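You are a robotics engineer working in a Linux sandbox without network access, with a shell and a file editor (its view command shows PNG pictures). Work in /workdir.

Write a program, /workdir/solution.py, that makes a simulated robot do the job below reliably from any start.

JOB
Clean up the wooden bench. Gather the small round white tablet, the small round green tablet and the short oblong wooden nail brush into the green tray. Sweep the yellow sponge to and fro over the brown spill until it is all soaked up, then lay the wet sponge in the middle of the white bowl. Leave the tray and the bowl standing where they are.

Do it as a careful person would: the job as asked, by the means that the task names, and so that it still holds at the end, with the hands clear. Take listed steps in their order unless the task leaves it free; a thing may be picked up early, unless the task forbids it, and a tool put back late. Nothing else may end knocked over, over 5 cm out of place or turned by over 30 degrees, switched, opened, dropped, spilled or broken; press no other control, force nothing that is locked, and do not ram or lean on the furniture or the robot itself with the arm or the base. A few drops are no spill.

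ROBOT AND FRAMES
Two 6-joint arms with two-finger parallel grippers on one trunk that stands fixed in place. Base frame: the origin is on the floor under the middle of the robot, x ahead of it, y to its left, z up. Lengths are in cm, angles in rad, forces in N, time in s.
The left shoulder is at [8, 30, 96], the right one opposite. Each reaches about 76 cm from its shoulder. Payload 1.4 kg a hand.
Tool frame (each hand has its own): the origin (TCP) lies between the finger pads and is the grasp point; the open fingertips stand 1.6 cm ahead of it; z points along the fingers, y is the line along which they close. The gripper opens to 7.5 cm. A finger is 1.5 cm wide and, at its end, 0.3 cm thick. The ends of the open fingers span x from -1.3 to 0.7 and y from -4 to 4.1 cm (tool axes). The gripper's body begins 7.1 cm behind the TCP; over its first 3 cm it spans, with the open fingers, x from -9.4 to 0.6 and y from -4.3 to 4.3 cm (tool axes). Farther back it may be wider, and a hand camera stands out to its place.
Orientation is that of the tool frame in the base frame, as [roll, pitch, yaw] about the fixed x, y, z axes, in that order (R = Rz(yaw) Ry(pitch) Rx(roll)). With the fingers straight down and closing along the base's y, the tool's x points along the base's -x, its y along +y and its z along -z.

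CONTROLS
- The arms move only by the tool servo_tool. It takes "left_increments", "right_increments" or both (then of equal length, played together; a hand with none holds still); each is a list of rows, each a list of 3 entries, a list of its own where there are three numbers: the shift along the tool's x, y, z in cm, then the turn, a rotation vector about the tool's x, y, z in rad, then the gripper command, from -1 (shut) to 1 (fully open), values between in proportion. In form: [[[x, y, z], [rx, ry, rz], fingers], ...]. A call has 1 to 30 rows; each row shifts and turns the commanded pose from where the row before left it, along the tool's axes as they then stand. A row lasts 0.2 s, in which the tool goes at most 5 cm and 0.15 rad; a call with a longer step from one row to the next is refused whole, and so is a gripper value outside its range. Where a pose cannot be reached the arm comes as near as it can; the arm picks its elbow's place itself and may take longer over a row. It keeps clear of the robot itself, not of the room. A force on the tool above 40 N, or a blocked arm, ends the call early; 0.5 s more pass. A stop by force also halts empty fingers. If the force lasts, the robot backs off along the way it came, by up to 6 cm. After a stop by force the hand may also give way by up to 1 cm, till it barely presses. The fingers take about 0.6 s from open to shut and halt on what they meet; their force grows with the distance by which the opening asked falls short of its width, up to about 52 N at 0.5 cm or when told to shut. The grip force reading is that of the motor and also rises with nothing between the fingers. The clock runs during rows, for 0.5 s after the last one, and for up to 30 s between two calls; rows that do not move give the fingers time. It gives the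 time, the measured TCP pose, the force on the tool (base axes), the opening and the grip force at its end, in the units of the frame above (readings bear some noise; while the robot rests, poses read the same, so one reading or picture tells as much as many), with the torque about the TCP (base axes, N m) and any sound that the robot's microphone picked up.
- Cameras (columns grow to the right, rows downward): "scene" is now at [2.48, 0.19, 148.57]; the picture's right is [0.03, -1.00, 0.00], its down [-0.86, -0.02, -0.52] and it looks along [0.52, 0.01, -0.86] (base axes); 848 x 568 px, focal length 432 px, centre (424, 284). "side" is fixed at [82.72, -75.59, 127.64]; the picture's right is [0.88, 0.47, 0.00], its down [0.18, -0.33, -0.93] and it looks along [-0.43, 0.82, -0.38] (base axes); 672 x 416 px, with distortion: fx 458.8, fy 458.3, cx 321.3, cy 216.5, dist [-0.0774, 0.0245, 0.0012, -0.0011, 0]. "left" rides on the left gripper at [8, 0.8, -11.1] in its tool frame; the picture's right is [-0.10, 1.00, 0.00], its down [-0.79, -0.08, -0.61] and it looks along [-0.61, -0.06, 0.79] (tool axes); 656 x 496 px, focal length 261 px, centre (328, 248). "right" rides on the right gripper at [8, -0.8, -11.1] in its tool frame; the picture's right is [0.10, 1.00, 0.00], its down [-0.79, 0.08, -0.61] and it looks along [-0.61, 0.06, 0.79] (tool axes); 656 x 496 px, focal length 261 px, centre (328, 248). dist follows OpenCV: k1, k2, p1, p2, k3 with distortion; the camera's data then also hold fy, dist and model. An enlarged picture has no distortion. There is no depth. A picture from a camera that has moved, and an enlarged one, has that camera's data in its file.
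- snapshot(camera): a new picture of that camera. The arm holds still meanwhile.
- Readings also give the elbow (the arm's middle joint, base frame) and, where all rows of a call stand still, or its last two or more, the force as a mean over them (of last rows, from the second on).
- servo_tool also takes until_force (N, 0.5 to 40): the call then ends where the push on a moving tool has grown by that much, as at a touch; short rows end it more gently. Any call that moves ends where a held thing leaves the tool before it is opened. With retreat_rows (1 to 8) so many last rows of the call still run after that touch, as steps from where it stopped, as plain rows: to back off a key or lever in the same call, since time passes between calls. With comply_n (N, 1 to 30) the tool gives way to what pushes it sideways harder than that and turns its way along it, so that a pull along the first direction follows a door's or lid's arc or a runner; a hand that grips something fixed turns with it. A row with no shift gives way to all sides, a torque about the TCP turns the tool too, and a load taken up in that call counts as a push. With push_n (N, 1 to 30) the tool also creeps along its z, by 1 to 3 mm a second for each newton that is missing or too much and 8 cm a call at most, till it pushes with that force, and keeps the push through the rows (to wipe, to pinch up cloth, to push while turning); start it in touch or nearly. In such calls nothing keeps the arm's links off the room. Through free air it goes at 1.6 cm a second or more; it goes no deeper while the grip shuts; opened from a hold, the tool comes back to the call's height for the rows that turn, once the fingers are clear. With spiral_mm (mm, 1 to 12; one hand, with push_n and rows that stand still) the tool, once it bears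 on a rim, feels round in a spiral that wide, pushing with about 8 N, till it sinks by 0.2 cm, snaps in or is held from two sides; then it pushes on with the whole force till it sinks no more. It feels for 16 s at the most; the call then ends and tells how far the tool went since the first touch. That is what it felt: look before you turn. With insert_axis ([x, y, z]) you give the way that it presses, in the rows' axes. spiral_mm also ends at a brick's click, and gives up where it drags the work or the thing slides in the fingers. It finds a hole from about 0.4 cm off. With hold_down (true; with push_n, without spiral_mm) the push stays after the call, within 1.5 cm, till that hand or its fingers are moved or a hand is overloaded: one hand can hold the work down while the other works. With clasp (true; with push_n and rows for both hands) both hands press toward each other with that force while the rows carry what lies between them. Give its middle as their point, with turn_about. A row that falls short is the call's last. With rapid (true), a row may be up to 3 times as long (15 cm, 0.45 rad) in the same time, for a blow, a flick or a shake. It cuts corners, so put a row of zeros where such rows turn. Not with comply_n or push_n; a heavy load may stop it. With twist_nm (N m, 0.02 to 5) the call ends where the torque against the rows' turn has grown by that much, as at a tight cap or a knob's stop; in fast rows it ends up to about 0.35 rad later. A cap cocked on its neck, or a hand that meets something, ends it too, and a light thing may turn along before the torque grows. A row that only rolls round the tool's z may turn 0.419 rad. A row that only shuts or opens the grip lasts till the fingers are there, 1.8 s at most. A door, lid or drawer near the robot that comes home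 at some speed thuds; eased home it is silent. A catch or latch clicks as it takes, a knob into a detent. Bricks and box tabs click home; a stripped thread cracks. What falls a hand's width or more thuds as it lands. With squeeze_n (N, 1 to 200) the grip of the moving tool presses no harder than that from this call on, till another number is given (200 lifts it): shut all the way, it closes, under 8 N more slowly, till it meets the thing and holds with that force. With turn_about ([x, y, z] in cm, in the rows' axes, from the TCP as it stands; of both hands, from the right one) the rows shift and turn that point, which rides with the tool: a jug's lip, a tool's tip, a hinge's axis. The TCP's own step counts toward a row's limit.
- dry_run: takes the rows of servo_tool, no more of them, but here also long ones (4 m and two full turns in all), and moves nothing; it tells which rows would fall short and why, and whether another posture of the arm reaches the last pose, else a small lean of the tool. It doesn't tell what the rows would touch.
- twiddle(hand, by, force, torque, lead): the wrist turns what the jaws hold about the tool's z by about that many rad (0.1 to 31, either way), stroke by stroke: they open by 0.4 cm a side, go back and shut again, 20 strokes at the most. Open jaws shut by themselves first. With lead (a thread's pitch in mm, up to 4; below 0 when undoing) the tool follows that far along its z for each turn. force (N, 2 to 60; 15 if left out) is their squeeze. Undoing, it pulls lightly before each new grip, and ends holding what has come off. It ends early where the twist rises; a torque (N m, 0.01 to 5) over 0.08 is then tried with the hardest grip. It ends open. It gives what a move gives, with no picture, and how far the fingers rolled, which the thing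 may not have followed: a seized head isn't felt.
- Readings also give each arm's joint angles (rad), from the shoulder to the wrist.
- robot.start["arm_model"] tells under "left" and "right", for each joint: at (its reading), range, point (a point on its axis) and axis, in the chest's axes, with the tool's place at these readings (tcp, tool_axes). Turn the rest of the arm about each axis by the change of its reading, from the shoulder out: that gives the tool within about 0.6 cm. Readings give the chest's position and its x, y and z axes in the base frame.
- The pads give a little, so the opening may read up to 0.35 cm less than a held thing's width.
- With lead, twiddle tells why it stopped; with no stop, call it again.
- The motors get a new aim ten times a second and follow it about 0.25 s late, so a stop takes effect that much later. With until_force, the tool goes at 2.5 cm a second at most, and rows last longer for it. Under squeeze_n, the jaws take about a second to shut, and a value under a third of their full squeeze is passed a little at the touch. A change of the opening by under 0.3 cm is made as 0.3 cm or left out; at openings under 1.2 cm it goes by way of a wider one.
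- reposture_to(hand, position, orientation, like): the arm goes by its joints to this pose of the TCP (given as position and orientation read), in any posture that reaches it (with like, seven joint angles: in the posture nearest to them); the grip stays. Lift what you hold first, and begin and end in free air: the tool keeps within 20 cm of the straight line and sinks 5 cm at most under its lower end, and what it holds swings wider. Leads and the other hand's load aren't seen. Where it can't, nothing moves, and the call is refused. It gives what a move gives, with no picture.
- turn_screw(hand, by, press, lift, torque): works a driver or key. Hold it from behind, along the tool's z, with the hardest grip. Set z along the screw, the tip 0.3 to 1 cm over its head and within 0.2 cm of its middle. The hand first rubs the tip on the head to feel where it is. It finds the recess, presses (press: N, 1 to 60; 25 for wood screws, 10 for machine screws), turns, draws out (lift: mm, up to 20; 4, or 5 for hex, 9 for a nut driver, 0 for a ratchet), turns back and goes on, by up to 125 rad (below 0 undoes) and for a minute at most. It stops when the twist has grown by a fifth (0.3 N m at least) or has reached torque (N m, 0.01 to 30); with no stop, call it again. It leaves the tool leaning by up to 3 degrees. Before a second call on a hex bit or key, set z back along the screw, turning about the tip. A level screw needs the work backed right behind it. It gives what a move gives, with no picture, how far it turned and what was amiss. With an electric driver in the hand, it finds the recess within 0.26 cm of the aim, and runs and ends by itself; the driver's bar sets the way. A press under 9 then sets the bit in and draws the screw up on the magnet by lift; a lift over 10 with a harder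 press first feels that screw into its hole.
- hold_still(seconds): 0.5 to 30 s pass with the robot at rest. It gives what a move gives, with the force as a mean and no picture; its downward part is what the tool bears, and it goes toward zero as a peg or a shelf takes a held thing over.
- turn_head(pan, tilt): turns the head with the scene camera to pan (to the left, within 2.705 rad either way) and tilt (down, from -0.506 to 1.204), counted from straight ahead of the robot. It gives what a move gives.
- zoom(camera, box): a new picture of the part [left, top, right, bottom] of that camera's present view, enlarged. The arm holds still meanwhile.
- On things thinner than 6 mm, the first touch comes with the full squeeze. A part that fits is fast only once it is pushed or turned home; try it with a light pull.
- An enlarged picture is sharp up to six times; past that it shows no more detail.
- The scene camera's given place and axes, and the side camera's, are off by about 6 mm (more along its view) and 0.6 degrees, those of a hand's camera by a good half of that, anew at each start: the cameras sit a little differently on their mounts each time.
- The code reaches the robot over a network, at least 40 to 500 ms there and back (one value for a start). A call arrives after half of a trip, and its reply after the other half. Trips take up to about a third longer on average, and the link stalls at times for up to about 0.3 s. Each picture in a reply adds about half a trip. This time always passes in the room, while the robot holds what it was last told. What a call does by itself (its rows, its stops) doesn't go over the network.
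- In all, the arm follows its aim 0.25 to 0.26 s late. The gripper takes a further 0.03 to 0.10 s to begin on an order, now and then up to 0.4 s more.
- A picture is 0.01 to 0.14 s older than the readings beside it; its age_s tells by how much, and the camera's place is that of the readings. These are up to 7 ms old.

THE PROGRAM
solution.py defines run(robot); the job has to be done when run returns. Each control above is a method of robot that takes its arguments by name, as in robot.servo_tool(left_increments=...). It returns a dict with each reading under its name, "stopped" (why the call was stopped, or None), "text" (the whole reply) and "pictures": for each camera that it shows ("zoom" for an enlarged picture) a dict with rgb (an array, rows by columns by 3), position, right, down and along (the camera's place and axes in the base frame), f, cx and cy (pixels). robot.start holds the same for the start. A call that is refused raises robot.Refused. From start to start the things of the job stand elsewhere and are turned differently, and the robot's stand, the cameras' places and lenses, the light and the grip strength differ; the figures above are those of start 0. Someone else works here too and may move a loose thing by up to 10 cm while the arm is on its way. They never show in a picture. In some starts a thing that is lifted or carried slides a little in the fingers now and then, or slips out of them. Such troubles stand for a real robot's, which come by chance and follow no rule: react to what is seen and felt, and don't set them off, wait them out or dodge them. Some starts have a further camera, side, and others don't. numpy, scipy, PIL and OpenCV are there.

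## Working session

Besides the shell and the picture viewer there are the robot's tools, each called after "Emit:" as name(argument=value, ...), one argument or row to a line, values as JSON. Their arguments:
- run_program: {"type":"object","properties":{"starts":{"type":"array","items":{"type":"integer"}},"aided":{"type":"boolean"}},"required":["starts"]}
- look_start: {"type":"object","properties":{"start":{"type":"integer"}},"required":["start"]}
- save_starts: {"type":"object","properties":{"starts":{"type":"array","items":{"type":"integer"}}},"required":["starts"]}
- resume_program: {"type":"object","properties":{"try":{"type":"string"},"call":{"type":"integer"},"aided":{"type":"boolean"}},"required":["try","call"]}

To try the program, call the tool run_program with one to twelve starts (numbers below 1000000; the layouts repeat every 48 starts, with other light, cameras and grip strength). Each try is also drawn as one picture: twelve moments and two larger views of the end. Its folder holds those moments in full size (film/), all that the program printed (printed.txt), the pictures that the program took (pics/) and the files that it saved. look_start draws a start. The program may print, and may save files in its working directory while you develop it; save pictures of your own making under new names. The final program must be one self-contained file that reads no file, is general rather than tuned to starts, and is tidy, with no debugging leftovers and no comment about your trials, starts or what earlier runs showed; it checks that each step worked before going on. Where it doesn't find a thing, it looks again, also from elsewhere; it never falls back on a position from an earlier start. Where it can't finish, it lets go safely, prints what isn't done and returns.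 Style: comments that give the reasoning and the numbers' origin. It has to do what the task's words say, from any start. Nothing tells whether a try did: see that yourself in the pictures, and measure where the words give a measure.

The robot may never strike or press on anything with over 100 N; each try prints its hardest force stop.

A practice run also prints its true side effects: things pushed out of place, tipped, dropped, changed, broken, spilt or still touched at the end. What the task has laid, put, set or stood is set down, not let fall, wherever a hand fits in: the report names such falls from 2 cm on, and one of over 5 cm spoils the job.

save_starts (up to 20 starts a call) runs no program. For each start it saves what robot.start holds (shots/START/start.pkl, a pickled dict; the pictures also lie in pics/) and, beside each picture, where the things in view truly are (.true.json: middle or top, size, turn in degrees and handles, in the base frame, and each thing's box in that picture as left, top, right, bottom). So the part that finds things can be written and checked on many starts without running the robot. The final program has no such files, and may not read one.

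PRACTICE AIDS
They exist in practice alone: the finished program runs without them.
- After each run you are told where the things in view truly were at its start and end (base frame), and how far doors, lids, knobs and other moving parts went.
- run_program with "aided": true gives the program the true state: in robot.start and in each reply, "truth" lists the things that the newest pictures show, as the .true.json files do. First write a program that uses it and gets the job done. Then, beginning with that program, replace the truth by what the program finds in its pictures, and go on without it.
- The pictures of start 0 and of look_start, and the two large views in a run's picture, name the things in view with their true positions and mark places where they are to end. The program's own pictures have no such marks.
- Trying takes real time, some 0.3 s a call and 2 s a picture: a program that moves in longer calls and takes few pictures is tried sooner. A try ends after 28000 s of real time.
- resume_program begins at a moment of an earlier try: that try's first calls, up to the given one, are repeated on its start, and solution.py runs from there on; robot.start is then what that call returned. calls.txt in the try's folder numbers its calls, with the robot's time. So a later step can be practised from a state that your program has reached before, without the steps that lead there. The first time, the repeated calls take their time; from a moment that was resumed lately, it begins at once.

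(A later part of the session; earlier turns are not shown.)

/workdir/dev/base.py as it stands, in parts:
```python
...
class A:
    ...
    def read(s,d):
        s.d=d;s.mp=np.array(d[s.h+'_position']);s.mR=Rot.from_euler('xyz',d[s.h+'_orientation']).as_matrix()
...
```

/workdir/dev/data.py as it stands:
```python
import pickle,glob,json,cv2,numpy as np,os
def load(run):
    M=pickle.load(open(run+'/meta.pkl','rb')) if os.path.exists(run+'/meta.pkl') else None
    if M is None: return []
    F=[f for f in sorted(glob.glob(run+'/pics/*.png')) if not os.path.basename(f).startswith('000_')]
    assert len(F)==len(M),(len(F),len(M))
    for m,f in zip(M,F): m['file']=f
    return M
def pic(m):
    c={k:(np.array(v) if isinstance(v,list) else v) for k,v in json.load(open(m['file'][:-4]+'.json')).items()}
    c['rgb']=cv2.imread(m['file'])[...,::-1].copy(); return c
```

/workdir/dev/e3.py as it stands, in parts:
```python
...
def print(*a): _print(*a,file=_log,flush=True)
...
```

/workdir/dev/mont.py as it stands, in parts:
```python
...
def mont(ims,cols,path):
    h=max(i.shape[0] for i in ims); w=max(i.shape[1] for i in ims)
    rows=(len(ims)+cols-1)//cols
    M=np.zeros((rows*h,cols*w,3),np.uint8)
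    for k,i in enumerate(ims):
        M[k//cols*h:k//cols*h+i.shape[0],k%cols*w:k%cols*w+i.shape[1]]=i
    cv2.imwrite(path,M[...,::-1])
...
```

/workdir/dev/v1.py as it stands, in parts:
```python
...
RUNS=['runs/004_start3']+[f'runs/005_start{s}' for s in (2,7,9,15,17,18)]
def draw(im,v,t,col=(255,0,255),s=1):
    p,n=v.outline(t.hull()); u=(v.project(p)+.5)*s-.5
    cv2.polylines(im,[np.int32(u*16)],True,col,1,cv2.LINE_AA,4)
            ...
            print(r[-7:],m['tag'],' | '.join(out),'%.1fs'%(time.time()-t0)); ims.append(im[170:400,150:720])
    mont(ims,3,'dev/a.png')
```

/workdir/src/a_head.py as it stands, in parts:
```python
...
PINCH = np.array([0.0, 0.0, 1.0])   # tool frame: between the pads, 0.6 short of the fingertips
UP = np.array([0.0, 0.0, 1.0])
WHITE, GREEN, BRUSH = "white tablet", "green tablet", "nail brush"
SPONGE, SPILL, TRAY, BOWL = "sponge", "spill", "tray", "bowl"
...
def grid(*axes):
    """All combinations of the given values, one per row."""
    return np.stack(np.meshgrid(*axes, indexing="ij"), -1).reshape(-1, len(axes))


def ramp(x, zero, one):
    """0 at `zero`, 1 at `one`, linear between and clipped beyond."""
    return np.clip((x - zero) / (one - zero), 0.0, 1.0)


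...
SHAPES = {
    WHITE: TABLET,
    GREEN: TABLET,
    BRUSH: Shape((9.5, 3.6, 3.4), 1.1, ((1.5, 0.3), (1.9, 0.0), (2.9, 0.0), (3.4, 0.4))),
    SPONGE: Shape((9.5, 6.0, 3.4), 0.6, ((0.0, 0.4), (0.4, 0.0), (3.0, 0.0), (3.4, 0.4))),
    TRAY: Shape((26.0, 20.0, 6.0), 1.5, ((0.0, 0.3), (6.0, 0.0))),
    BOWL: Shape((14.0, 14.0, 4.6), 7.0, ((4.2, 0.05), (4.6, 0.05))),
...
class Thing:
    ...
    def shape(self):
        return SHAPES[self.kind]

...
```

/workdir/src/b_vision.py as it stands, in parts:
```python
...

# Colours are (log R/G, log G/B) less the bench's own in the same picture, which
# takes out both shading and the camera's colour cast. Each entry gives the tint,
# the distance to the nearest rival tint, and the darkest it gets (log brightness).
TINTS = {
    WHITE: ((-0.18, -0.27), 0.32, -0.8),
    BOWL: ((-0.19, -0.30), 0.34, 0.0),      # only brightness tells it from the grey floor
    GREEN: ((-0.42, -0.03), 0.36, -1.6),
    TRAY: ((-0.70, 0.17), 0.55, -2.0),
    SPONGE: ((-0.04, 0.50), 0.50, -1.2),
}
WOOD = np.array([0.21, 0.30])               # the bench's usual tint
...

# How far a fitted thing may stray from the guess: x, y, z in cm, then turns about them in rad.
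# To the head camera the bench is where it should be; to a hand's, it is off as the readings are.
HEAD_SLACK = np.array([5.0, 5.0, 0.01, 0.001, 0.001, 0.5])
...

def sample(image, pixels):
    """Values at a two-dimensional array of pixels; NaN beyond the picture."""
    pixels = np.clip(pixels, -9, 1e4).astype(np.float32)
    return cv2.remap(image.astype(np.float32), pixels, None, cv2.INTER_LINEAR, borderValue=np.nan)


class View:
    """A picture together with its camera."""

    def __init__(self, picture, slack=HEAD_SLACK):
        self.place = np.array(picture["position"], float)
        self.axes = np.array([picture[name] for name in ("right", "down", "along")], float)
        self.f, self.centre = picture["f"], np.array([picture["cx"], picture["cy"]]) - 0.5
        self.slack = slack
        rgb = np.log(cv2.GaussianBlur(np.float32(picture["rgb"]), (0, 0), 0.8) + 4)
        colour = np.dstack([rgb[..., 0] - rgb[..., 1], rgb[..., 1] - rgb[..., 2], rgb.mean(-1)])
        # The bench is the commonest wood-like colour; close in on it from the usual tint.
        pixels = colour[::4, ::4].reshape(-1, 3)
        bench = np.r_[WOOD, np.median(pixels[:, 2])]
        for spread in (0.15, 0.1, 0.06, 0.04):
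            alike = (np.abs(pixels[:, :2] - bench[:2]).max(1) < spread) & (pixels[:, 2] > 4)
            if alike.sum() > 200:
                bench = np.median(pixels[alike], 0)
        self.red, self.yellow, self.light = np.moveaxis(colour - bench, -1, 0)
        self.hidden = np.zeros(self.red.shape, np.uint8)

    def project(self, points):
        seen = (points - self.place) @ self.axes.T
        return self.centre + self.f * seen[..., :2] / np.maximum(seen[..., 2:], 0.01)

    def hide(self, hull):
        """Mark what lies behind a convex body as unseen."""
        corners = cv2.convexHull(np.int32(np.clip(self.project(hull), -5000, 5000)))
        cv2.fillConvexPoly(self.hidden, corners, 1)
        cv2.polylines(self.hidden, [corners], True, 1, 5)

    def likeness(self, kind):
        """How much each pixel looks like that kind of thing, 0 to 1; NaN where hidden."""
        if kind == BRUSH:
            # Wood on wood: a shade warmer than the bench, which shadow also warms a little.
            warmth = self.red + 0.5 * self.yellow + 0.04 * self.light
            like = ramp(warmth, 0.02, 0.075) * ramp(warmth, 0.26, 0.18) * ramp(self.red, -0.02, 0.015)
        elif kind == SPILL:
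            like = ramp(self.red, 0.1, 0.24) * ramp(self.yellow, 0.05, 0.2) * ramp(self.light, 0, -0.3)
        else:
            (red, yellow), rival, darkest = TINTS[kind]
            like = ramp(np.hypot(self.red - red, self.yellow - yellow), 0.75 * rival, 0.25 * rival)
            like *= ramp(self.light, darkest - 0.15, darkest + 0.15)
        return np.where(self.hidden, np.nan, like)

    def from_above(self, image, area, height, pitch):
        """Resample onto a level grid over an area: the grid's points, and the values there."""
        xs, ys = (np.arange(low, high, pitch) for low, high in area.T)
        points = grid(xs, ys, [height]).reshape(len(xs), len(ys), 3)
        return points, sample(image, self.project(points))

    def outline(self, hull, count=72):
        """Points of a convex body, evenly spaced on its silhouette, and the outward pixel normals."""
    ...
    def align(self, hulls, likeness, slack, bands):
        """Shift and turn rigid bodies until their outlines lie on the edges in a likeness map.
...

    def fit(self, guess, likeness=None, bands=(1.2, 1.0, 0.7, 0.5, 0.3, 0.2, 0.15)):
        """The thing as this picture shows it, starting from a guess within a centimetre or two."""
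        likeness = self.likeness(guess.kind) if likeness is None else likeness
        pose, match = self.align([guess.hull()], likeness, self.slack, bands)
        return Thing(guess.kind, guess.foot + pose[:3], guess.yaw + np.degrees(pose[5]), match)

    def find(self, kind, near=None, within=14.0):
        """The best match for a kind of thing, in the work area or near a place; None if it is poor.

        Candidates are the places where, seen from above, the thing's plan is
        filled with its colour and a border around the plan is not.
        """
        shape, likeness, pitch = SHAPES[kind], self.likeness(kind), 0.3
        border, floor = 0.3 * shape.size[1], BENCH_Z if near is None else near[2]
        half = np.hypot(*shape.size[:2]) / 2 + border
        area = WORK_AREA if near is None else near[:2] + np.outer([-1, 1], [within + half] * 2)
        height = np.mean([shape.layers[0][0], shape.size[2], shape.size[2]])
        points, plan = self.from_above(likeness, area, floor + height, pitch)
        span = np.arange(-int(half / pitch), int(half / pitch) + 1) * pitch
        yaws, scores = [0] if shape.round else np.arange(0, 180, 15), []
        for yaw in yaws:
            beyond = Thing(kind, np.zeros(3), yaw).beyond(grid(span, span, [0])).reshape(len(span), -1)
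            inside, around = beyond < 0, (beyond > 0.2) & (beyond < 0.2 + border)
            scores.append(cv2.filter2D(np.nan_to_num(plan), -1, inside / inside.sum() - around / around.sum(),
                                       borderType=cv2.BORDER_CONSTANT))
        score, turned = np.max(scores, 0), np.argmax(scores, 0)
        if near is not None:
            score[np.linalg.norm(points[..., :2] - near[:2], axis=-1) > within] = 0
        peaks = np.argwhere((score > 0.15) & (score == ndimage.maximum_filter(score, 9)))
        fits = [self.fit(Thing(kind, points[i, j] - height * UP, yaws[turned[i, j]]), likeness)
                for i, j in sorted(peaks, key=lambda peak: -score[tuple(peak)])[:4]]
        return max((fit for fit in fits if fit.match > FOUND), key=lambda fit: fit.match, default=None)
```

```bash
cd /workdir && cat > dev/v2.py <<'EOF'
from v1 import *
import v1
v1.FOUND=0
ims=[]
for r,tag in ((RUNS[1],'wide'),(RUNS[6],'wide3'),(RUNS[2],'wide3')):
    m=[m for m in load(r) if m['tag']==tag][0]
    p=pic(m); v=View(p); im=cv2.resize(p['rgb'],None,fx=3.5,fy=3.5,interpolation=cv2.INTER_CUBIC)
    for k in SHAPES:
        t=v.find(k)
        if t: draw(im,v,t,s=3.5)
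    ims.append(im[int(215*3.5):int(375*3.5),int(160*3.5):int(700*3.5)])
mont(ims,1,'dev/a.png')
EOF
PYTHONPATH=dev python dev/v2.py
```

```text
Traceback (most recent call last):
  File "/workdir/dev/v2.py", line 1, in <module>
    from v1 import *
  File "/workdir/dev/v1.py", line 2, in <module>
    exec(open('src/a_head.py').read()); exec(open('src/b_vision.py').read())
    ~~~~^^^^^^^^^^^^^^^^^^^^^^^^^^^^^^
  File "<string>", line 10, in <module>
ModuleNotFoundError: No module named 'cv2'
```

View /workdir/dev/a.png

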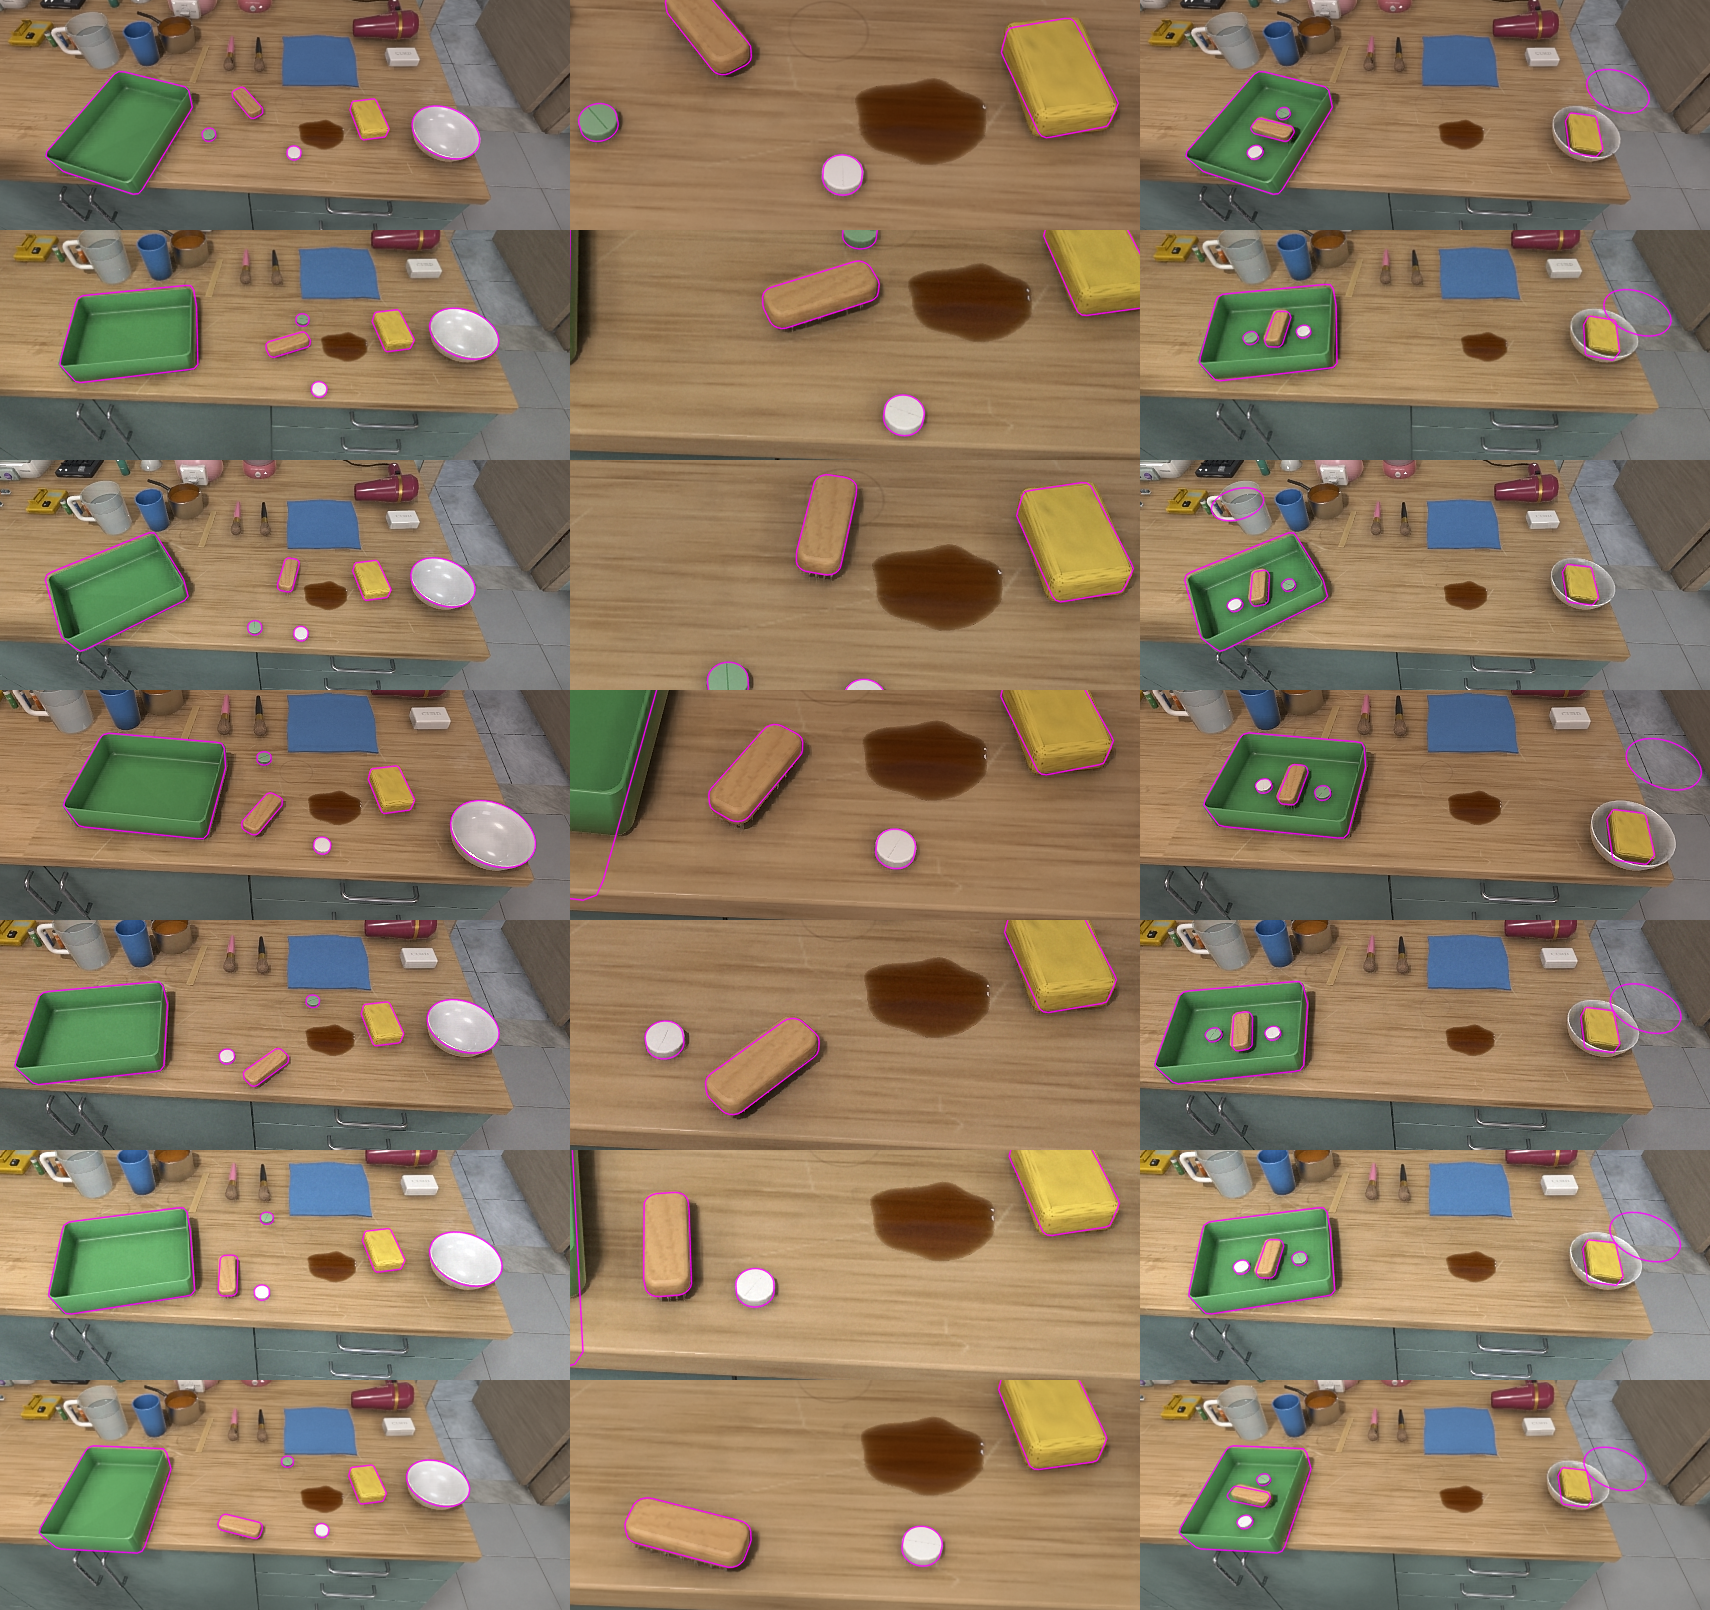

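```bash
cd /workdir && cat > dev/v2.py <<'EOF'
from v1 import *
ims=[]
for r,tag in ((RUNS[1],'wide'),(RUNS[6],'wide3'),(RUNS[3],'wide3')):
    m=[m for m in load(r) if m['tag']==tag][0]
    p=pic(m); v=View(p); S=4
    big=lambda a:cv2.resize(a,None,fx=S,fy=S,interpolation=cv2.INTER_CUBIC)
    for k in (TRAY,BOWL):
        t=Thing(k,*m['truth'][k]); t=v.fit(t); c=v.project(t.foot+[0,0,3]).astype(int)
        w=85 if k==TRAY else 55
        cr=lambda a:a[(c[1]-55)*S:(c[1]+55)*S,(c[0]-w)*S:(c[0]+w)*S]
        im=big(p['rgb']); draw(im,v,t,s=S)
        if k==TRAY: ims.append(cr(im))
        else:
            ims.append(cr(big(p['rgb']))); ims.append(cr(np.repeat(big(np.uint8(np.clip(100+250*v.light,0,255)))[...,None],3,2)))
rows=[np.hstack(ims[i:i+3]) for i in range(0,9,3)]
mont(rows,1,'dev/a.png')
EOF
python dev/v2.py
```

```text
(no output)
```

View /workdir/dev/a.png

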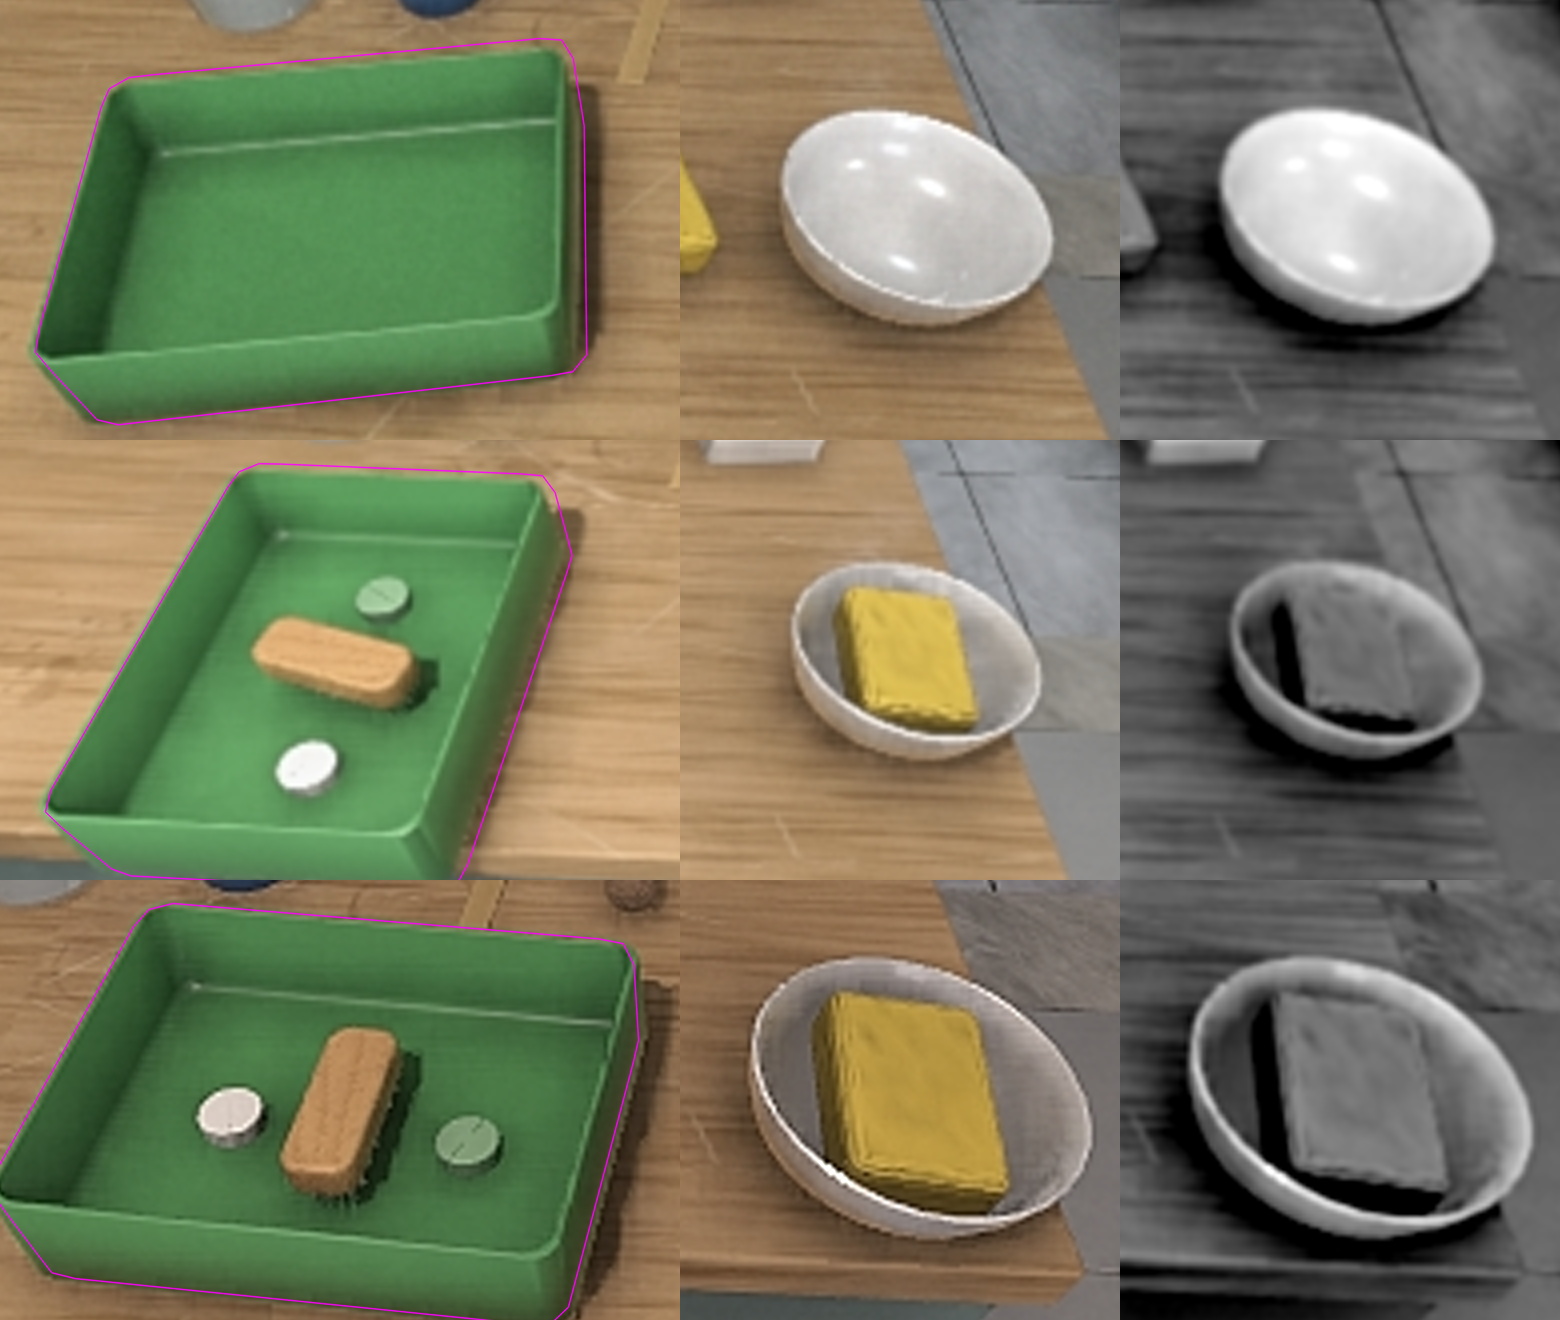

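```bash
cd /workdir && python - <<'EOF'
s=open('src/b_vision.py').read()
s=s.replace('''# Colours are (log R/G, log G/B) less the bench's own in the same picture, which
# takes out both shading and the camera's colour cast. Each entry gives the tint,
# the distance to the nearest rival tint, and the darkest it gets (log brightness).
TINTS = {
    WHITE: ((-0.18, -0.27), 0.32, -0.8),
    BOWL: ((-0.19, -0.30), 0.34, 0.0),      # only brightness tells it from the grey floor
    GREEN: ((-0.42, -0.03), 0.36, -1.6),
    TRAY: ((-0.70, 0.17), 0.55, -2.0),
    SPONGE: ((-0.04, 0.50), 0.50, -1.2),
}''','''# Tints are (log R/G, log G/B) less the bench's own in the same picture, which
# takes out both shading and the camera's colour cast. Each entry gives the tint and
# the distance to the nearest other tint that is likely to lie next to it.
TINTS = {
    WHITE: ((-0.18, -0.27), 0.32),
    BOWL: ((-0.19, -0.30), 0.34),
    GREEN: ((-0.42, -0.03), 0.36),
    TRAY: ((-0.70, 0.17), 0.55),
    SPONGE: ((-0.04, 0.50), 0.50),
}''')
a=s.index("# How far a fitted"); b=s.index("def sample")
s=s[:a]+"\n"+s[b:]
s=s.replace("def __init__(self, picture, slack=HEAD_SLACK):","def __init__(self, picture, on_hand=False):").replace("self.slack = slack","self.on_hand = on_hand")
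a=s.index("    def likeness"); b=s.index("    def from_above")
s=s[:a]+'''    def tinted(self, tint, rival):
        return ramp(np.hypot(self.red - tint[0], self.yellow - tint[1]), 0.75 * rival, 0.25 * rival)

    def tray_pixels(self):
        """The tray's silhouette with all that lies in it: the hull of the largest green patch."""
        patches, _ = cv2.findContours(np.uint8(self.tinted(*TINTS[TRAY]) > 0.7), cv2.RETR_EXTERNAL,
                                      cv2.CHAIN_APPROX_SIMPLE)
        mask = np.zeros_like(self.hidden)
        if patches:
            cv2.fillConvexPoly(mask, cv2.convexHull(max(patches, key=cv2.contourArea)), 1)
        return cv2.erode(mask, np.ones((5, 5), np.uint8))

    def likeness(self, kind):
        """How much each pixel looks like that kind of thing, 0 to 1; NaN where hidden."""
        if kind == BRUSH:
            # Wood on wood: a shade warmer than the bench, which shadow also warms a little.
            warmth = self.red + 0.5 * self.yellow + 0.04 * self.light
            like = ramp(warmth, 0.02, 0.075) * ramp(warmth, 0.26, 0.18) * ramp(self.red, -0.02, 0.015)
            like = np.where(self.tray_pixels(), self.tinted((0.02, 0.12), 0.45), like)
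        elif kind == SPILL:
            like = ramp(self.red, 0.1, 0.24) * ramp(self.yellow, 0.05, 0.2) * ramp(self.light, 0, -0.3)
        else:
            like = self.tinted(*TINTS[kind])
        if kind == WHITE:       # the black fingers and the grey floor have the same tint, but are darker
            like = like * ramp(self.light, -1.0, -0.6)
        if kind == BOWL:        # likewise; and what lies in the bowl belongs to its silhouette
            like = np.maximum(like * ramp(self.light, -0.6, 0.3), 0.7 * self.tinted(*TINTS[SPONGE]))
        return np.where(self.hidden, np.nan, like)

'''+s[b:]
a=s.index("    def fit("); b=s.index("    def find(")
s=s[:a]+'''    def fit(self, guess, likeness=None):
        """The thing as this picture shows it, starting from a guess within a centimetre or two.

        To a hand's camera the bench is tilted and raised as the arm's readings are
        off, and that is the frame to aim in. To the head's, it is where it should be.
        """
        likeness = self.likeness(guess.kind) if likeness is None else likeness
        tilt = 0.06 if self.on_hand else 0.01
        pose, match = self.align([guess.hull()], likeness, np.array([5, 5, 1, tilt, tilt, 0.5]),
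                                 (1.2, 1.0, 0.7, 0.5, 0.3, 0.2, 0.15))
        foot = guess.foot + pose[:3]
        if not self.on_hand:
            sight = foot + guess.shape.size[2] / 2 * UP - self.place
            foot = foot - sight * pose[2] / sight[2]
        return Thing(guess.kind, foot, guess.yaw + np.degrees(pose[5]), match)

'''+s[b:]
s+='''class HandCamera:
    """A hand's camera, with the error of its mount read off the fingertips in its own pictures."""

    # A finger's corners in the tool frame, y counted outward from its pad: the end, then the rest.
    END = np.array([(0.65, 0, 1.55), (0.65, 0.25, 1.55), (-0.7, 0, 1.5), (0.65, 0.7, -1.4), (-1.6, 0, 0)])
    FINGER = np.vstack([END, [(0.65, 2.3, -5.4), (0.65, 2.3, -7), (-5, 0, -4.5), (-5, 2, -8)]])
    BODY = grid([0.65, -9], [-4.3, 4.3], [-6.5, -11]) - PINCH

    def __init__(self, picture, point, axes):
        view = View(picture)
        self.offset, self.turn = (view.place - point) @ axes, view.axes @ axes
        self.errors = []

    def view(self, picture, opening, empty):
        """The view with the hand masked out; an empty hand also refines the calibration."""
        view = View(picture, on_hand=True)
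        axes = view.axes.T @ self.turn
        point = view.place - axes @ self.offset

        def both(corners):
            return [point + ((corners + [0, opening / 2, 0]) * [1, side, 1] - PINCH) @ axes.T
                    for side in (-1, 1)]

        if empty:
            black = view.tinted(*TINTS[WHITE]) * ramp(view.light, -0.2, -0.6)
            pose, match = view.align(both(self.END), black, np.array([0.5] * 3 + [1e-3] * 3),
                                     (0.7, 0.5, 0.3, 0.2, 0.15))
            self.last = axes.T @ pose[:3], match
            if match > 0.3:
                self.errors.append(pose[:3] @ axes)
        if self.errors:
            view.place = view.place - axes @ np.median(self.errors, 0)
        for hull in both(self.FINGER) + [point + self.BODY @ axes.T]:
            view.hide(hull)
        return view


'''
open('src/b_vision.py','w').write(s)
s=open('src/a_head.py').read()
s=s.replace("((0.0, 0.3), (6.0, 0.0))","((0.0, 0.8), (0.7, 0.2), (6.0, 0.1))")
open('src/a_head.py','w').write(s)
EOF
python dev/v1.py wide wide3
cat > dev/v3.py <<'EOF'
from v1 import *
def cams():
    d=pickle.load(open('shots/0/start.pkl','rb')); out={}
    for s in ('left','right'):
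        ax=Rotation.from_euler('xyz',d[s+'_orientation']).as_matrix()
        out[s]=HandCamera(d['pictures'][s],np.array(d[s+'_position'])+ax@PINCH,ax)
    return out
if __name__=='__main__':
    ims=[]
    for r in RUNS:
        C=cams(); print(r)
        for m in load(r):
            if m['tag'].split()[0] in('look','low'):
                side,pt,ax,w=m['arm']; p=pic(m)
                v=C[side].view(p,w,True); print('  ',side,m['tag'],C[side].last[0],'%.2f'%C[side].last[1])
                if m['tag'] in('low green tablet','look sponge'):
                    im=p['rgb'].copy(); cs,_=cv2.findContours(v.hidden,cv2.RETR_LIST,1); cv2.drawContours(im,cs,-1,(255,0,255),1); ims.append(im[150:450,130:530])
    mont(ims[:12],4,'dev/a.png')
EOF
python dev/v3.py
```

```text
_start3 wide white 0.90   0.3   0.7  | green 0.90   0.4   1.0  | nail  0.74   0.0   0.6   1 | spong 0.87   0.1   0.6   2 | tray 0.82   0.4   1.2  -1 | bowl 0.68   0.0   0.6  0.3s
_start3 wide3 white 0.92   0.8   1.6  | green 0.88   0.9   1.5  | nail  0.90   0.9   1.5  -1 | spong 0.84   1.1  -0.2   1 | tray 0.82   0.4   1.2  -1 | bowl 0.62  -0.1   0.7  0.3s
_start2 wide white 0.90   0.6   1.0  | green 0.90   0.4   1.2  | nail  0.72   0.0   0.9   1 | spong 0.86   0.4   1.5   2 | tray 0.88  -0.1   0.7   1 | bowl 0.69   0.5   1.8  0.3s
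_start2 wide3 white 0.92   0.5   1.0  | green 0.91   0.4   0.9  | nail  0.90   0.4   0.9   3 | spong 0.64   1.4   1.1   0 | tray 0.88  -0.0   0.7   1 | bowl 0.65   0.4   1.9  0.3s
_start7 wide white 0.91  -0.2  -0.6  | green 0.90  -0.3  -0.7  | nail  0.78  -0.7  -0.7  -2 | spong 0.87  -0.3  -0.6   2 | tray 0.86  -0.8  -1.3   0 | bowl 0.68  -0.2  -0.5  0.3s
_start7 wide3 white 0.92  -0.3  -0.9  | green 0.91  -0.2  -0.7  | nail  0.90  -0.3  -0.8   1 | spong 0.83   1.0  -1.4   2 | tray 0.87  -0.8  -1.3   0 | bowl 0.57  -0.3  -0.4  0.3s
_start9 wide white 0.91   0.3   0.1  | green 0.91   0.5   0.3  | nail  0.74   0.3   0.2  -1 | spong 0.87   0.4   0.1   2 | tray 0.83   0.3   0.7  -0 | bowl 0.64   0.3   0.0  0.3s
_start9 wide3 white 0.92   0.8   0.9  | green 0.90   0.9   0.6  | nail  0.89   0.7   0.7   1 | spong 0.83   1.3  -0.8   2 | tray 0.83   0.4   0.7  -0 | bowl 0.62   0.2   0.1  0.3s
start15 wide white 0.90  -0.2   0.2  | green 0.90  -0.3  -0.0  | nail  0.79  -0.4  -0.1  -2 | spong 0.87  -0.6  -0.1   1 | tray 0.87  -0.2   0.4  -1 | bowl 0.67  -0.7   0.1  0.3s
start15 wide3 white 0.92   0.3   0.5  | green 0.90   0.5   0.8  | nail  0.90   0.3   0.6   1 | spong 0.77   0.4  -0.8   2 | tray 0.86  -0.2   0.3   0 | bowl 0.60  -0.8   0.1  0.3s
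start17 wide white 0.90   0.6  -0.5  | green 0.89   0.6  -0.6  | nail  0.70   0.5  -0.8  -3 | spong 0.86   0.3  -0.5   1 | tray 0.88   0.5  -0.5   0 | bowl 0.65   0.1  -0.3  0.3s
start17 wide3 white 0.92   1.2  -0.1  | green 0.89   1.1  -0.2  | nail  0.90   1.0  -0.3   1 | spong 0.76   1.3  -1.2   1 | tray 0.88   0.6  -0.5   0 | bowl 0.58   0.0  -0.2  0.3s
start18 wide white 0.90   0.0   0.4  | green 0.89  -0.4   0.4  | nail  0.73  -0.2   0.0   1 | spong 0.86  -0.3   0.6   2 | tray 0.77  -0.6  -0.3   1 | bowl 0.64  -0.2   0.9  0.3s
start18 wide3 white 0.91   0.1   0.2  | green 0.88   0.0   0.3  | nail  0.90  -0.0   0.2  -1 | spong 0.65   0.6   0.2  -0 | tray 0.77  -0.6  -0.3   1 | bowl 0.55  -0.4   1.1  0.3s
runs/004_start3
   left look white tablet [ 0.72  0.03 -0.95] 0.45
   left low white tablet [ 0.75  0.06 -1.07] 0.52
   left look nail brush [ 0.07  0.33 -0.04] 0.12
   left low nail brush [ 0.09  0.32 -0.02] 0.11
   left look green tablet [ 0.78  0.07 -1.12] 0.53
   left low green tablet [ 0.71  0.08 -0.89] 0.47
   right look sponge [ 0.09 -0.12 -0.63] 0.55
   right low sponge [ 0.2  -0.16 -0.49] 0.28
runs/005_start2
   left look white tablet [ 0.17  0.36 -0.71] 0.54
   left low white tablet [ 0.16  0.37 -0.58] 0.59
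   left look nail brush [ 0.17  0.18 -0.07] 0.13
   left low nail brush [-0.12  0.42 -0.16] 0.13
   left look green tablet [ 0.18  0.35 -0.62] 0.48
   left low green tablet [-0.31  0.4  -0.76] 0.55
   right look sponge [ 0.09  0.31 -0.19] 0.48
   right low sponge [-0.39  0.28 -0.46] 0.41
runs/005_start7
   left look white tablet [ 0.08  0.36 -0.22] 0.51
   left low white tablet [ 0.07  0.37 -0.12] 0.50
   left look nail brush [-0.01  0.33  0.1 ] 0.55
   left low nail brush [-0.03  0.38 -0.1 ] 0.49
   left look green tablet [ 0.1   0.37 -0.33] 0.49
   left low green tablet [ 0.07  0.37 -0.18] 0.47
   right look sponge [ 0.06  0.07 -0.57] 0.55
   right low sponge [ 0.13  0.   -0.42] 0.20
runs/005_start9
   left look white tablet [ 0.02  0.02 -0.31] 0.54
   left low white tablet [-0.02  0.04 -0.26] 0.49
   left look nail brush [ 0.06  0.03 -0.4 ] 0.54
   left low nail brush [ 0.01  0.05 -0.26] 0.41
   left look green tablet [ 0.01  0.02 -0.21] 0.49
   left low green tablet [-0.21  0.03 -0.29] 0.43
   right look sponge [-0.12 -0.01  0.08] 0.47
   right low sponge [-0.58 -0.02 -0.24] 0.46
runs/005_start15
   left look white tablet [-0.2  -0.02 -0.39] 0.50
   left low white tablet [-0.2  -0.02 -0.43] 0.45
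   left look nail brush [-0.19 -0.04 -0.49] 0.40
   left low nail brush [-0.21 -0.03 -0.4 ] 0.34
   left look green tablet [-0.9  -0.03 -0.41] 0.60
   left low green tablet [-0.82 -0.03 -0.51] 0.54
   right look sponge [-0.67  0.1   0.02] 0.47
   right low sponge [-0.51  0.05  0.01] 0.26
runs/005_start17
   left look white tablet [-0.23  0.14 -0.46] 0.56
   left low white tablet [-0.22  0.15 -0.43] 0.50
   left look nail brush [-0.2   0.18 -0.43] 0.57
   left low nail brush [-0.2   0.16 -0.46] 0.48
   left look green tablet [-0.89  0.14 -0.51] 0.56
   left low green tablet [-0.25  0.12 -0.14] 0.44
   right look sponge [ 0.    0.35 -0.35] 0.51
   right low sponge [ 0.03  0.29 -0.33] 0.21
runs/005_start18
   left look white tablet [ 0.37  0.35 -0.61] 0.41
   left low white tablet [ 0.36  0.36 -0.44] 0.36
   left look nail brush [ 0.41  0.35 -0.41] 0.53
   left low nail brush [ 0.42  0.35 -0.39] 0.46
   left look green tablet [-0.28  0.27 -0.71] 0.58
   left low green tablet [-0.22  0.31 -1.1 ] 0.60
   right look sponge [-0.37  0.57 -0.19] 0.48
   right low sponge [-0.14  0.45  0.  ] 0.09
```

View /workdir/dev/a.png

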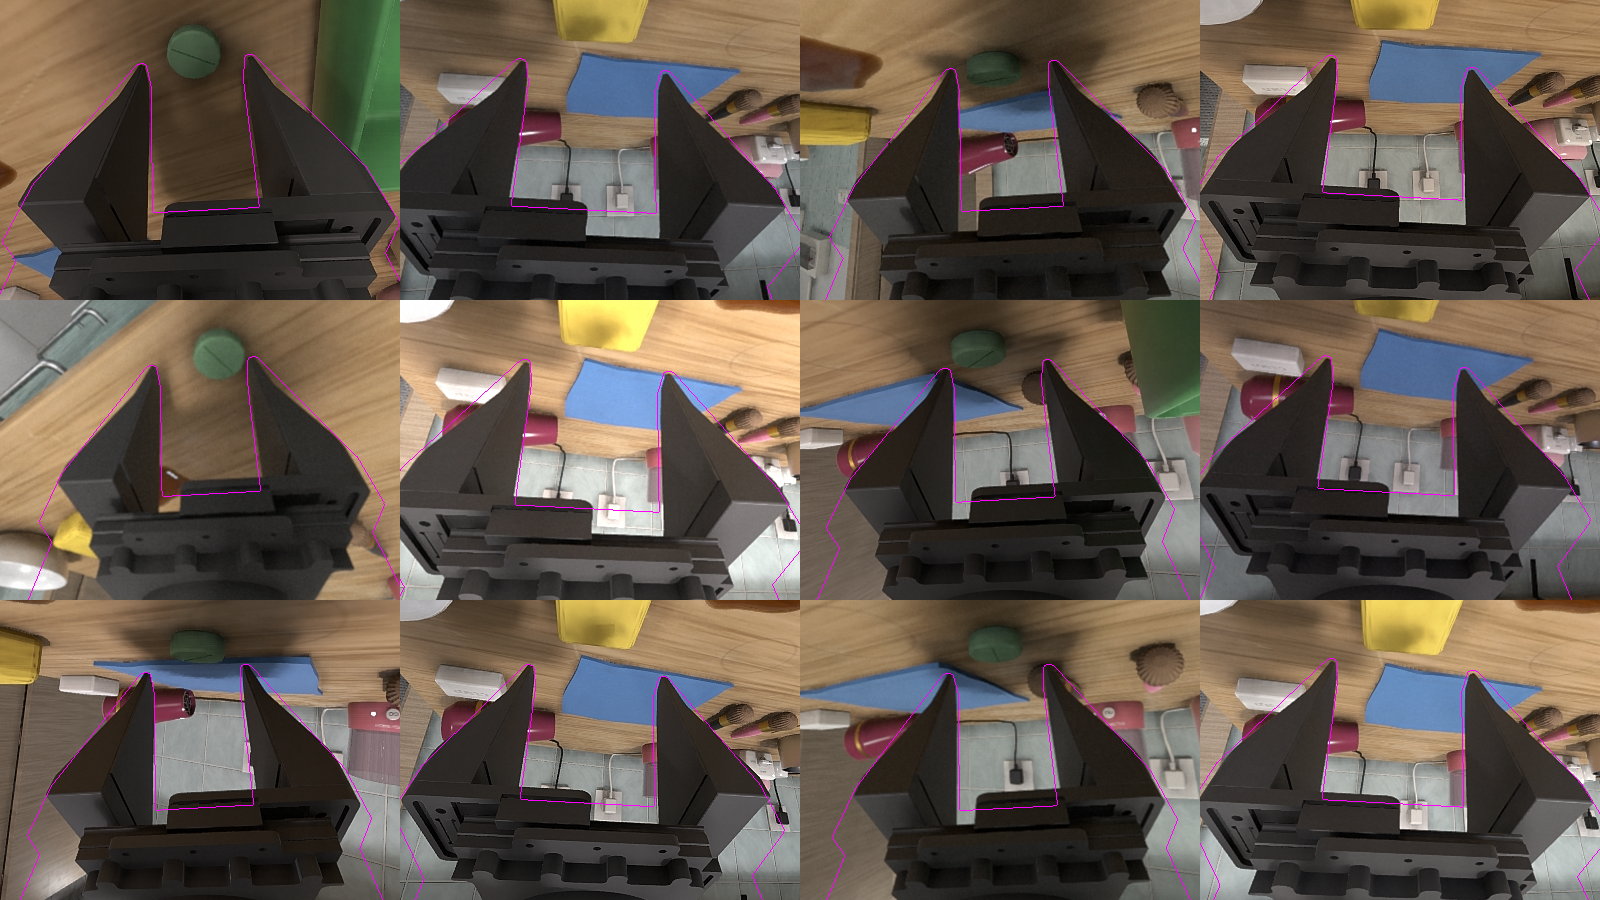

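```bash
cd /workdir && python - <<'EOF'
s=open('src/b_vision.py').read()
s=s.replace("black = view.tinted(*TINTS[WHITE]) * ramp(view.light, -0.2, -0.6)","black = -np.exp(view.light)")
open('src/b_vision.py','w').write(s)
EOF
python dev/v3.py
```

```text
runs/004_start3
   left look white tablet [ 0.3  -0.22  0.06] 0.21
   left low white tablet [ 0.3  -0.23  0.07] 0.18
   left look nail brush [ 0.31 -0.23  0.06] 0.22
   left low nail brush [ 0.32 -0.23  0.05] 0.25
   left look green tablet [ 0.71  0.01 -0.45] 0.30
   left low green tablet [ 0.31 -0.22  0.06] 0.14
   right look sponge [ 0.06 -0.11 -0.35] 0.34
   right low sponge [ 0.04 -0.1  -0.34] 0.31
runs/005_start2
   left look white tablet [ 0.09  0.32 -0.17] 0.28
   left low white tablet [0.4  0.67 0.37] 0.22
   left look nail brush [ 0.17  0.36 -0.13] 0.27
   left low nail brush [ 0.03  0.28 -0.12] 0.24
   left look green tablet [ 0.19  0.36 -0.34] 0.37
   left low green tablet [ 0.1   0.32 -0.07] 0.19
   right look sponge [0.07 0.31 0.01] 0.36
   right low sponge [0.06 0.32 0.03] 0.33
runs/005_start7
   left look white tablet [0.11 0.4  0.16] 0.23
   left low white tablet [0.1  0.37 0.14] 0.21
   left look nail brush [0.07 0.36 0.18] 0.28
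   left low nail brush [0.11 0.35 0.08] 0.23
   left look green tablet [0.09 0.38 0.18] 0.27
   left low green tablet [0.09 0.35 0.08] 0.15
   right look sponge [ 0.01  0.07 -0.28] 0.33
   right low sponge [ 0.    0.08 -0.26] 0.30
runs/005_start9
   left look white tablet [0.01 0.02 0.02] 0.34
   left low white tablet [0.05 0.02 0.01] 0.29
   left look nail brush [0.03 0.07 0.  ] 0.14
   left low nail brush [0.05 0.02 0.  ] 0.21
   left look green tablet [0.03 0.02 0.03] 0.44
   left low green tablet [ 0.07  0.03 -0.  ] 0.26
   right look sponge [-0.16 -0.    0.3 ] 0.31
   right low sponge [-0.15 -0.    0.31] 0.37
runs/005_start15
   left look white tablet [-0.15 -0.01 -0.03] 0.31
   left low white tablet [-0.14 -0.02 -0.07] 0.24
   left look nail brush [-0.15 -0.01 -0.01] 0.32
   left low nail brush [-0.15 -0.01 -0.01] 0.29
   left look green tablet [-0.21 -0.02  0.05] 0.44
   left low green tablet [-0.2  -0.02  0.03] 0.39
   right look sponge [-0.5   0.1   0.23] 0.34
   right low sponge [-0.5   0.1   0.25] 0.33
runs/005_start17
   left look white tablet [-0.24  0.13 -0.01] 0.25
   left low white tablet [-0.21  0.16 -0.05] 0.15
   left look nail brush [-0.22  0.1  -0.06] 0.18
   left low nail brush [-0.23  0.11 -0.01] 0.14
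   left look green tablet [-0.26  0.13 -0.01] 0.43
   left low green tablet [-0.25  0.13 -0.01] 0.25
   right look sponge [-0.03  0.36 -0.15] 0.33
   right low sponge [-0.04  0.37 -0.14] 0.31
runs/005_start18
   left look white tablet [ 0.4   0.31 -0.16] 0.25
   left low white tablet [ 0.35  0.29 -0.06] 0.18
   left look nail brush [0.22 0.21 0.07] 0.35
   left low nail brush [0.22 0.21 0.07] 0.36
   left look green tablet [ 0.48  0.34 -0.27] 0.36
   left low green tablet [ 0.5   0.36 -0.29] 0.31
   right look sponge [-0.4   0.58  0.03] 0.31
   right low sponge [-0.38  0.57  0.01] 0.26
```

```bash
cd /workdir && python - <<'EOF'
s=open('src/b_vision.py').read()
a=s.index("            black = -np.exp"); b=s.index("        if self.errors:")
s=s[:a]+'''            # The tips are thin, so the fit is begun from several places within the mount's error.
            darkness, slack, fits = -np.exp(view.light), np.array([0.5] * 3 + [1e-3] * 3), []
            for start in grid([-0.4, 0, 0.4], [-0.6, 0, 0.6]) @ view.axes[:2]:
                pose, match = view.align([end + start for end in both(self.END)], darkness, slack,
                                         (0.5, 0.4, 0.3, 0.2, 0.15))
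                fits.append((match, (start + pose[:3]) @ axes))
            match, error = max(fits, key=lambda fit: fit[0])
            self.last = error, match
            if match > 0.15:
                self.errors.append(error)
'''+s[b:]
open('src/b_vision.py','w').write(s)
EOF
python dev/v3.py
```

```text
runs/004_start3
   left look white tablet [ 0.53 -0.09 -0.26] 0.29
   left low white tablet [0.6  0.01 0.11] 0.22
   left look nail brush [ 0.25 -0.28  0.22] 0.22
   left low nail brush [ 0.34 -0.22  0.07] 0.25
   left look green tablet [ 0.75  0.04 -0.65] 0.32
   left low green tablet [0.57 0.01 0.32] 0.15
   right look sponge [ 0.06 -0.11 -0.41] 0.34
   right low sponge [ 0.03 -0.1  -0.39] 0.31
runs/005_start2
   left look white tablet [-0.5   0.01  0.67] 0.30
   left low white tablet [ 0.14  0.35 -0.28] 0.23
   left look nail brush [ 0.18  0.36 -0.29] 0.28
   left low nail brush [ 0.08  0.31 -0.25] 0.24
   left look green tablet [ 0.2   0.36 -0.41] 0.37
   left low green tablet [ 0.11  0.33 -0.25] 0.20
   right look sponge [ 0.07  0.3  -0.05] 0.36
   right low sponge [ 0.06  0.32 -0.02] 0.33
runs/005_start7
   left look white tablet [0.14 0.42 0.11] 0.23
   left low white tablet [0.1  0.37 0.14] 0.21
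   left look nail brush [0.08 0.36 0.06] 0.28
   left low nail brush [ 0.13  0.35 -0.07] 0.23
   left look green tablet [0.09 0.39 0.17] 0.27
   left low green tablet [0.12 0.38 0.08] 0.15
   right look sponge [ 0.01  0.07 -0.34] 0.33
   right low sponge [-0.01  0.08 -0.31] 0.30
runs/005_start9
   left look white tablet [0.01 0.02 0.06] 0.34
   left low white tablet [0.03 0.02 0.11] 0.29
   left look nail brush [ 0.04  0.09 -0.02] 0.15
   left low nail brush [ 0.08  0.04 -0.03] 0.21
   left look green tablet [0.03 0.02 0.08] 0.44
   left low green tablet [ 0.08  0.04 -0.12] 0.27
   right look sponge [-0.16  0.    0.35] 0.31
   right low sponge [-0.15 -0.    0.35] 0.37
runs/005_start15
   left look white tablet [-0.13 -0.   -0.13] 0.31
   left low white tablet [-0.11 -0.01 -0.21] 0.24
   left look nail brush [-0.14 -0.   -0.07] 0.32
   left low nail brush [-0.13  0.01 -0.1 ] 0.29
   left look green tablet [-0.22 -0.02  0.  ] 0.44
   left low green tablet [-0.19 -0.02 -0.02] 0.39
   right look sponge [-0.5   0.1   0.23] 0.34
   right low sponge [-0.5  0.1  0.2] 0.33
runs/005_start17
   left look white tablet [-0.26  0.13  0.  ] 0.25
   left low white tablet [-0.24  0.14 -0.02] 0.15
   left look nail brush [-0.2   0.09 -0.09] 0.18
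   left low nail brush [-0.25  0.13  0.01] 0.14
   left look green tablet [-0.26  0.13 -0.05] 0.43
   left low green tablet [-0.26  0.13 -0.12] 0.26
   right look sponge [-0.04  0.36 -0.2 ] 0.33
   right low sponge [-0.05  0.37 -0.19] 0.31
runs/005_start18
   left look white tablet [ 0.44  0.33 -0.31] 0.25
   left low white tablet [ 0.37  0.29 -0.23] 0.18
   left look nail brush [ 0.33  0.27 -0.15] 0.37
   left low nail brush [ 0.32  0.26 -0.13] 0.38
   left look green tablet [ 0.48  0.34 -0.34] 0.36
   left low green tablet [ 0.51  0.35 -0.4 ] 0.31
   right look sponge [-0.4   0.57 -0.03] 0.32
   right low sponge [-0.39  0.57 -0.04] 0.27
```

```bash
cd /workdir && cat > dev/v4.py <<'EOF'
from v3 import *
ims=[]
for r in (RUNS[0],RUNS[6]):
  for m in load(r):
    if m['tag'] in('look white tablet','look nail brush','look green tablet'):
        C=cams(); side,pt,ax,w=m['arm']; p=pic(m); c=C[side]
        v=c.view(p,w,True); S=4
        v0=View(p); axes=v0.axes.T@c.turn; point=v0.place-axes@c.offset
        im=cv2.resize((255*(p['rgb']/255.)**.6).astype(np.uint8),None,fx=S,fy=S,interpolation=cv2.INTER_CUBIC)
        for sd in (-1,1):
            h=point+((c.END+[0,w/2,0])*[1,sd,1]-PINCH)@axes.T
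            for vv,col in((v0,(0,255,255)),(v,(255,0,255))):
                u=(vv.project(vv.outline(h)[0])+.5)*S-.5; cv2.polylines(im,[np.int32(u*16)],True,col,1,cv2.LINE_AA,4)
        ims.append(im[195*S:275*S,235*S:425*S])
mont(ims,2,'dev/a.png')
EOF
python dev/v4.py
```

```text
(no output)
```

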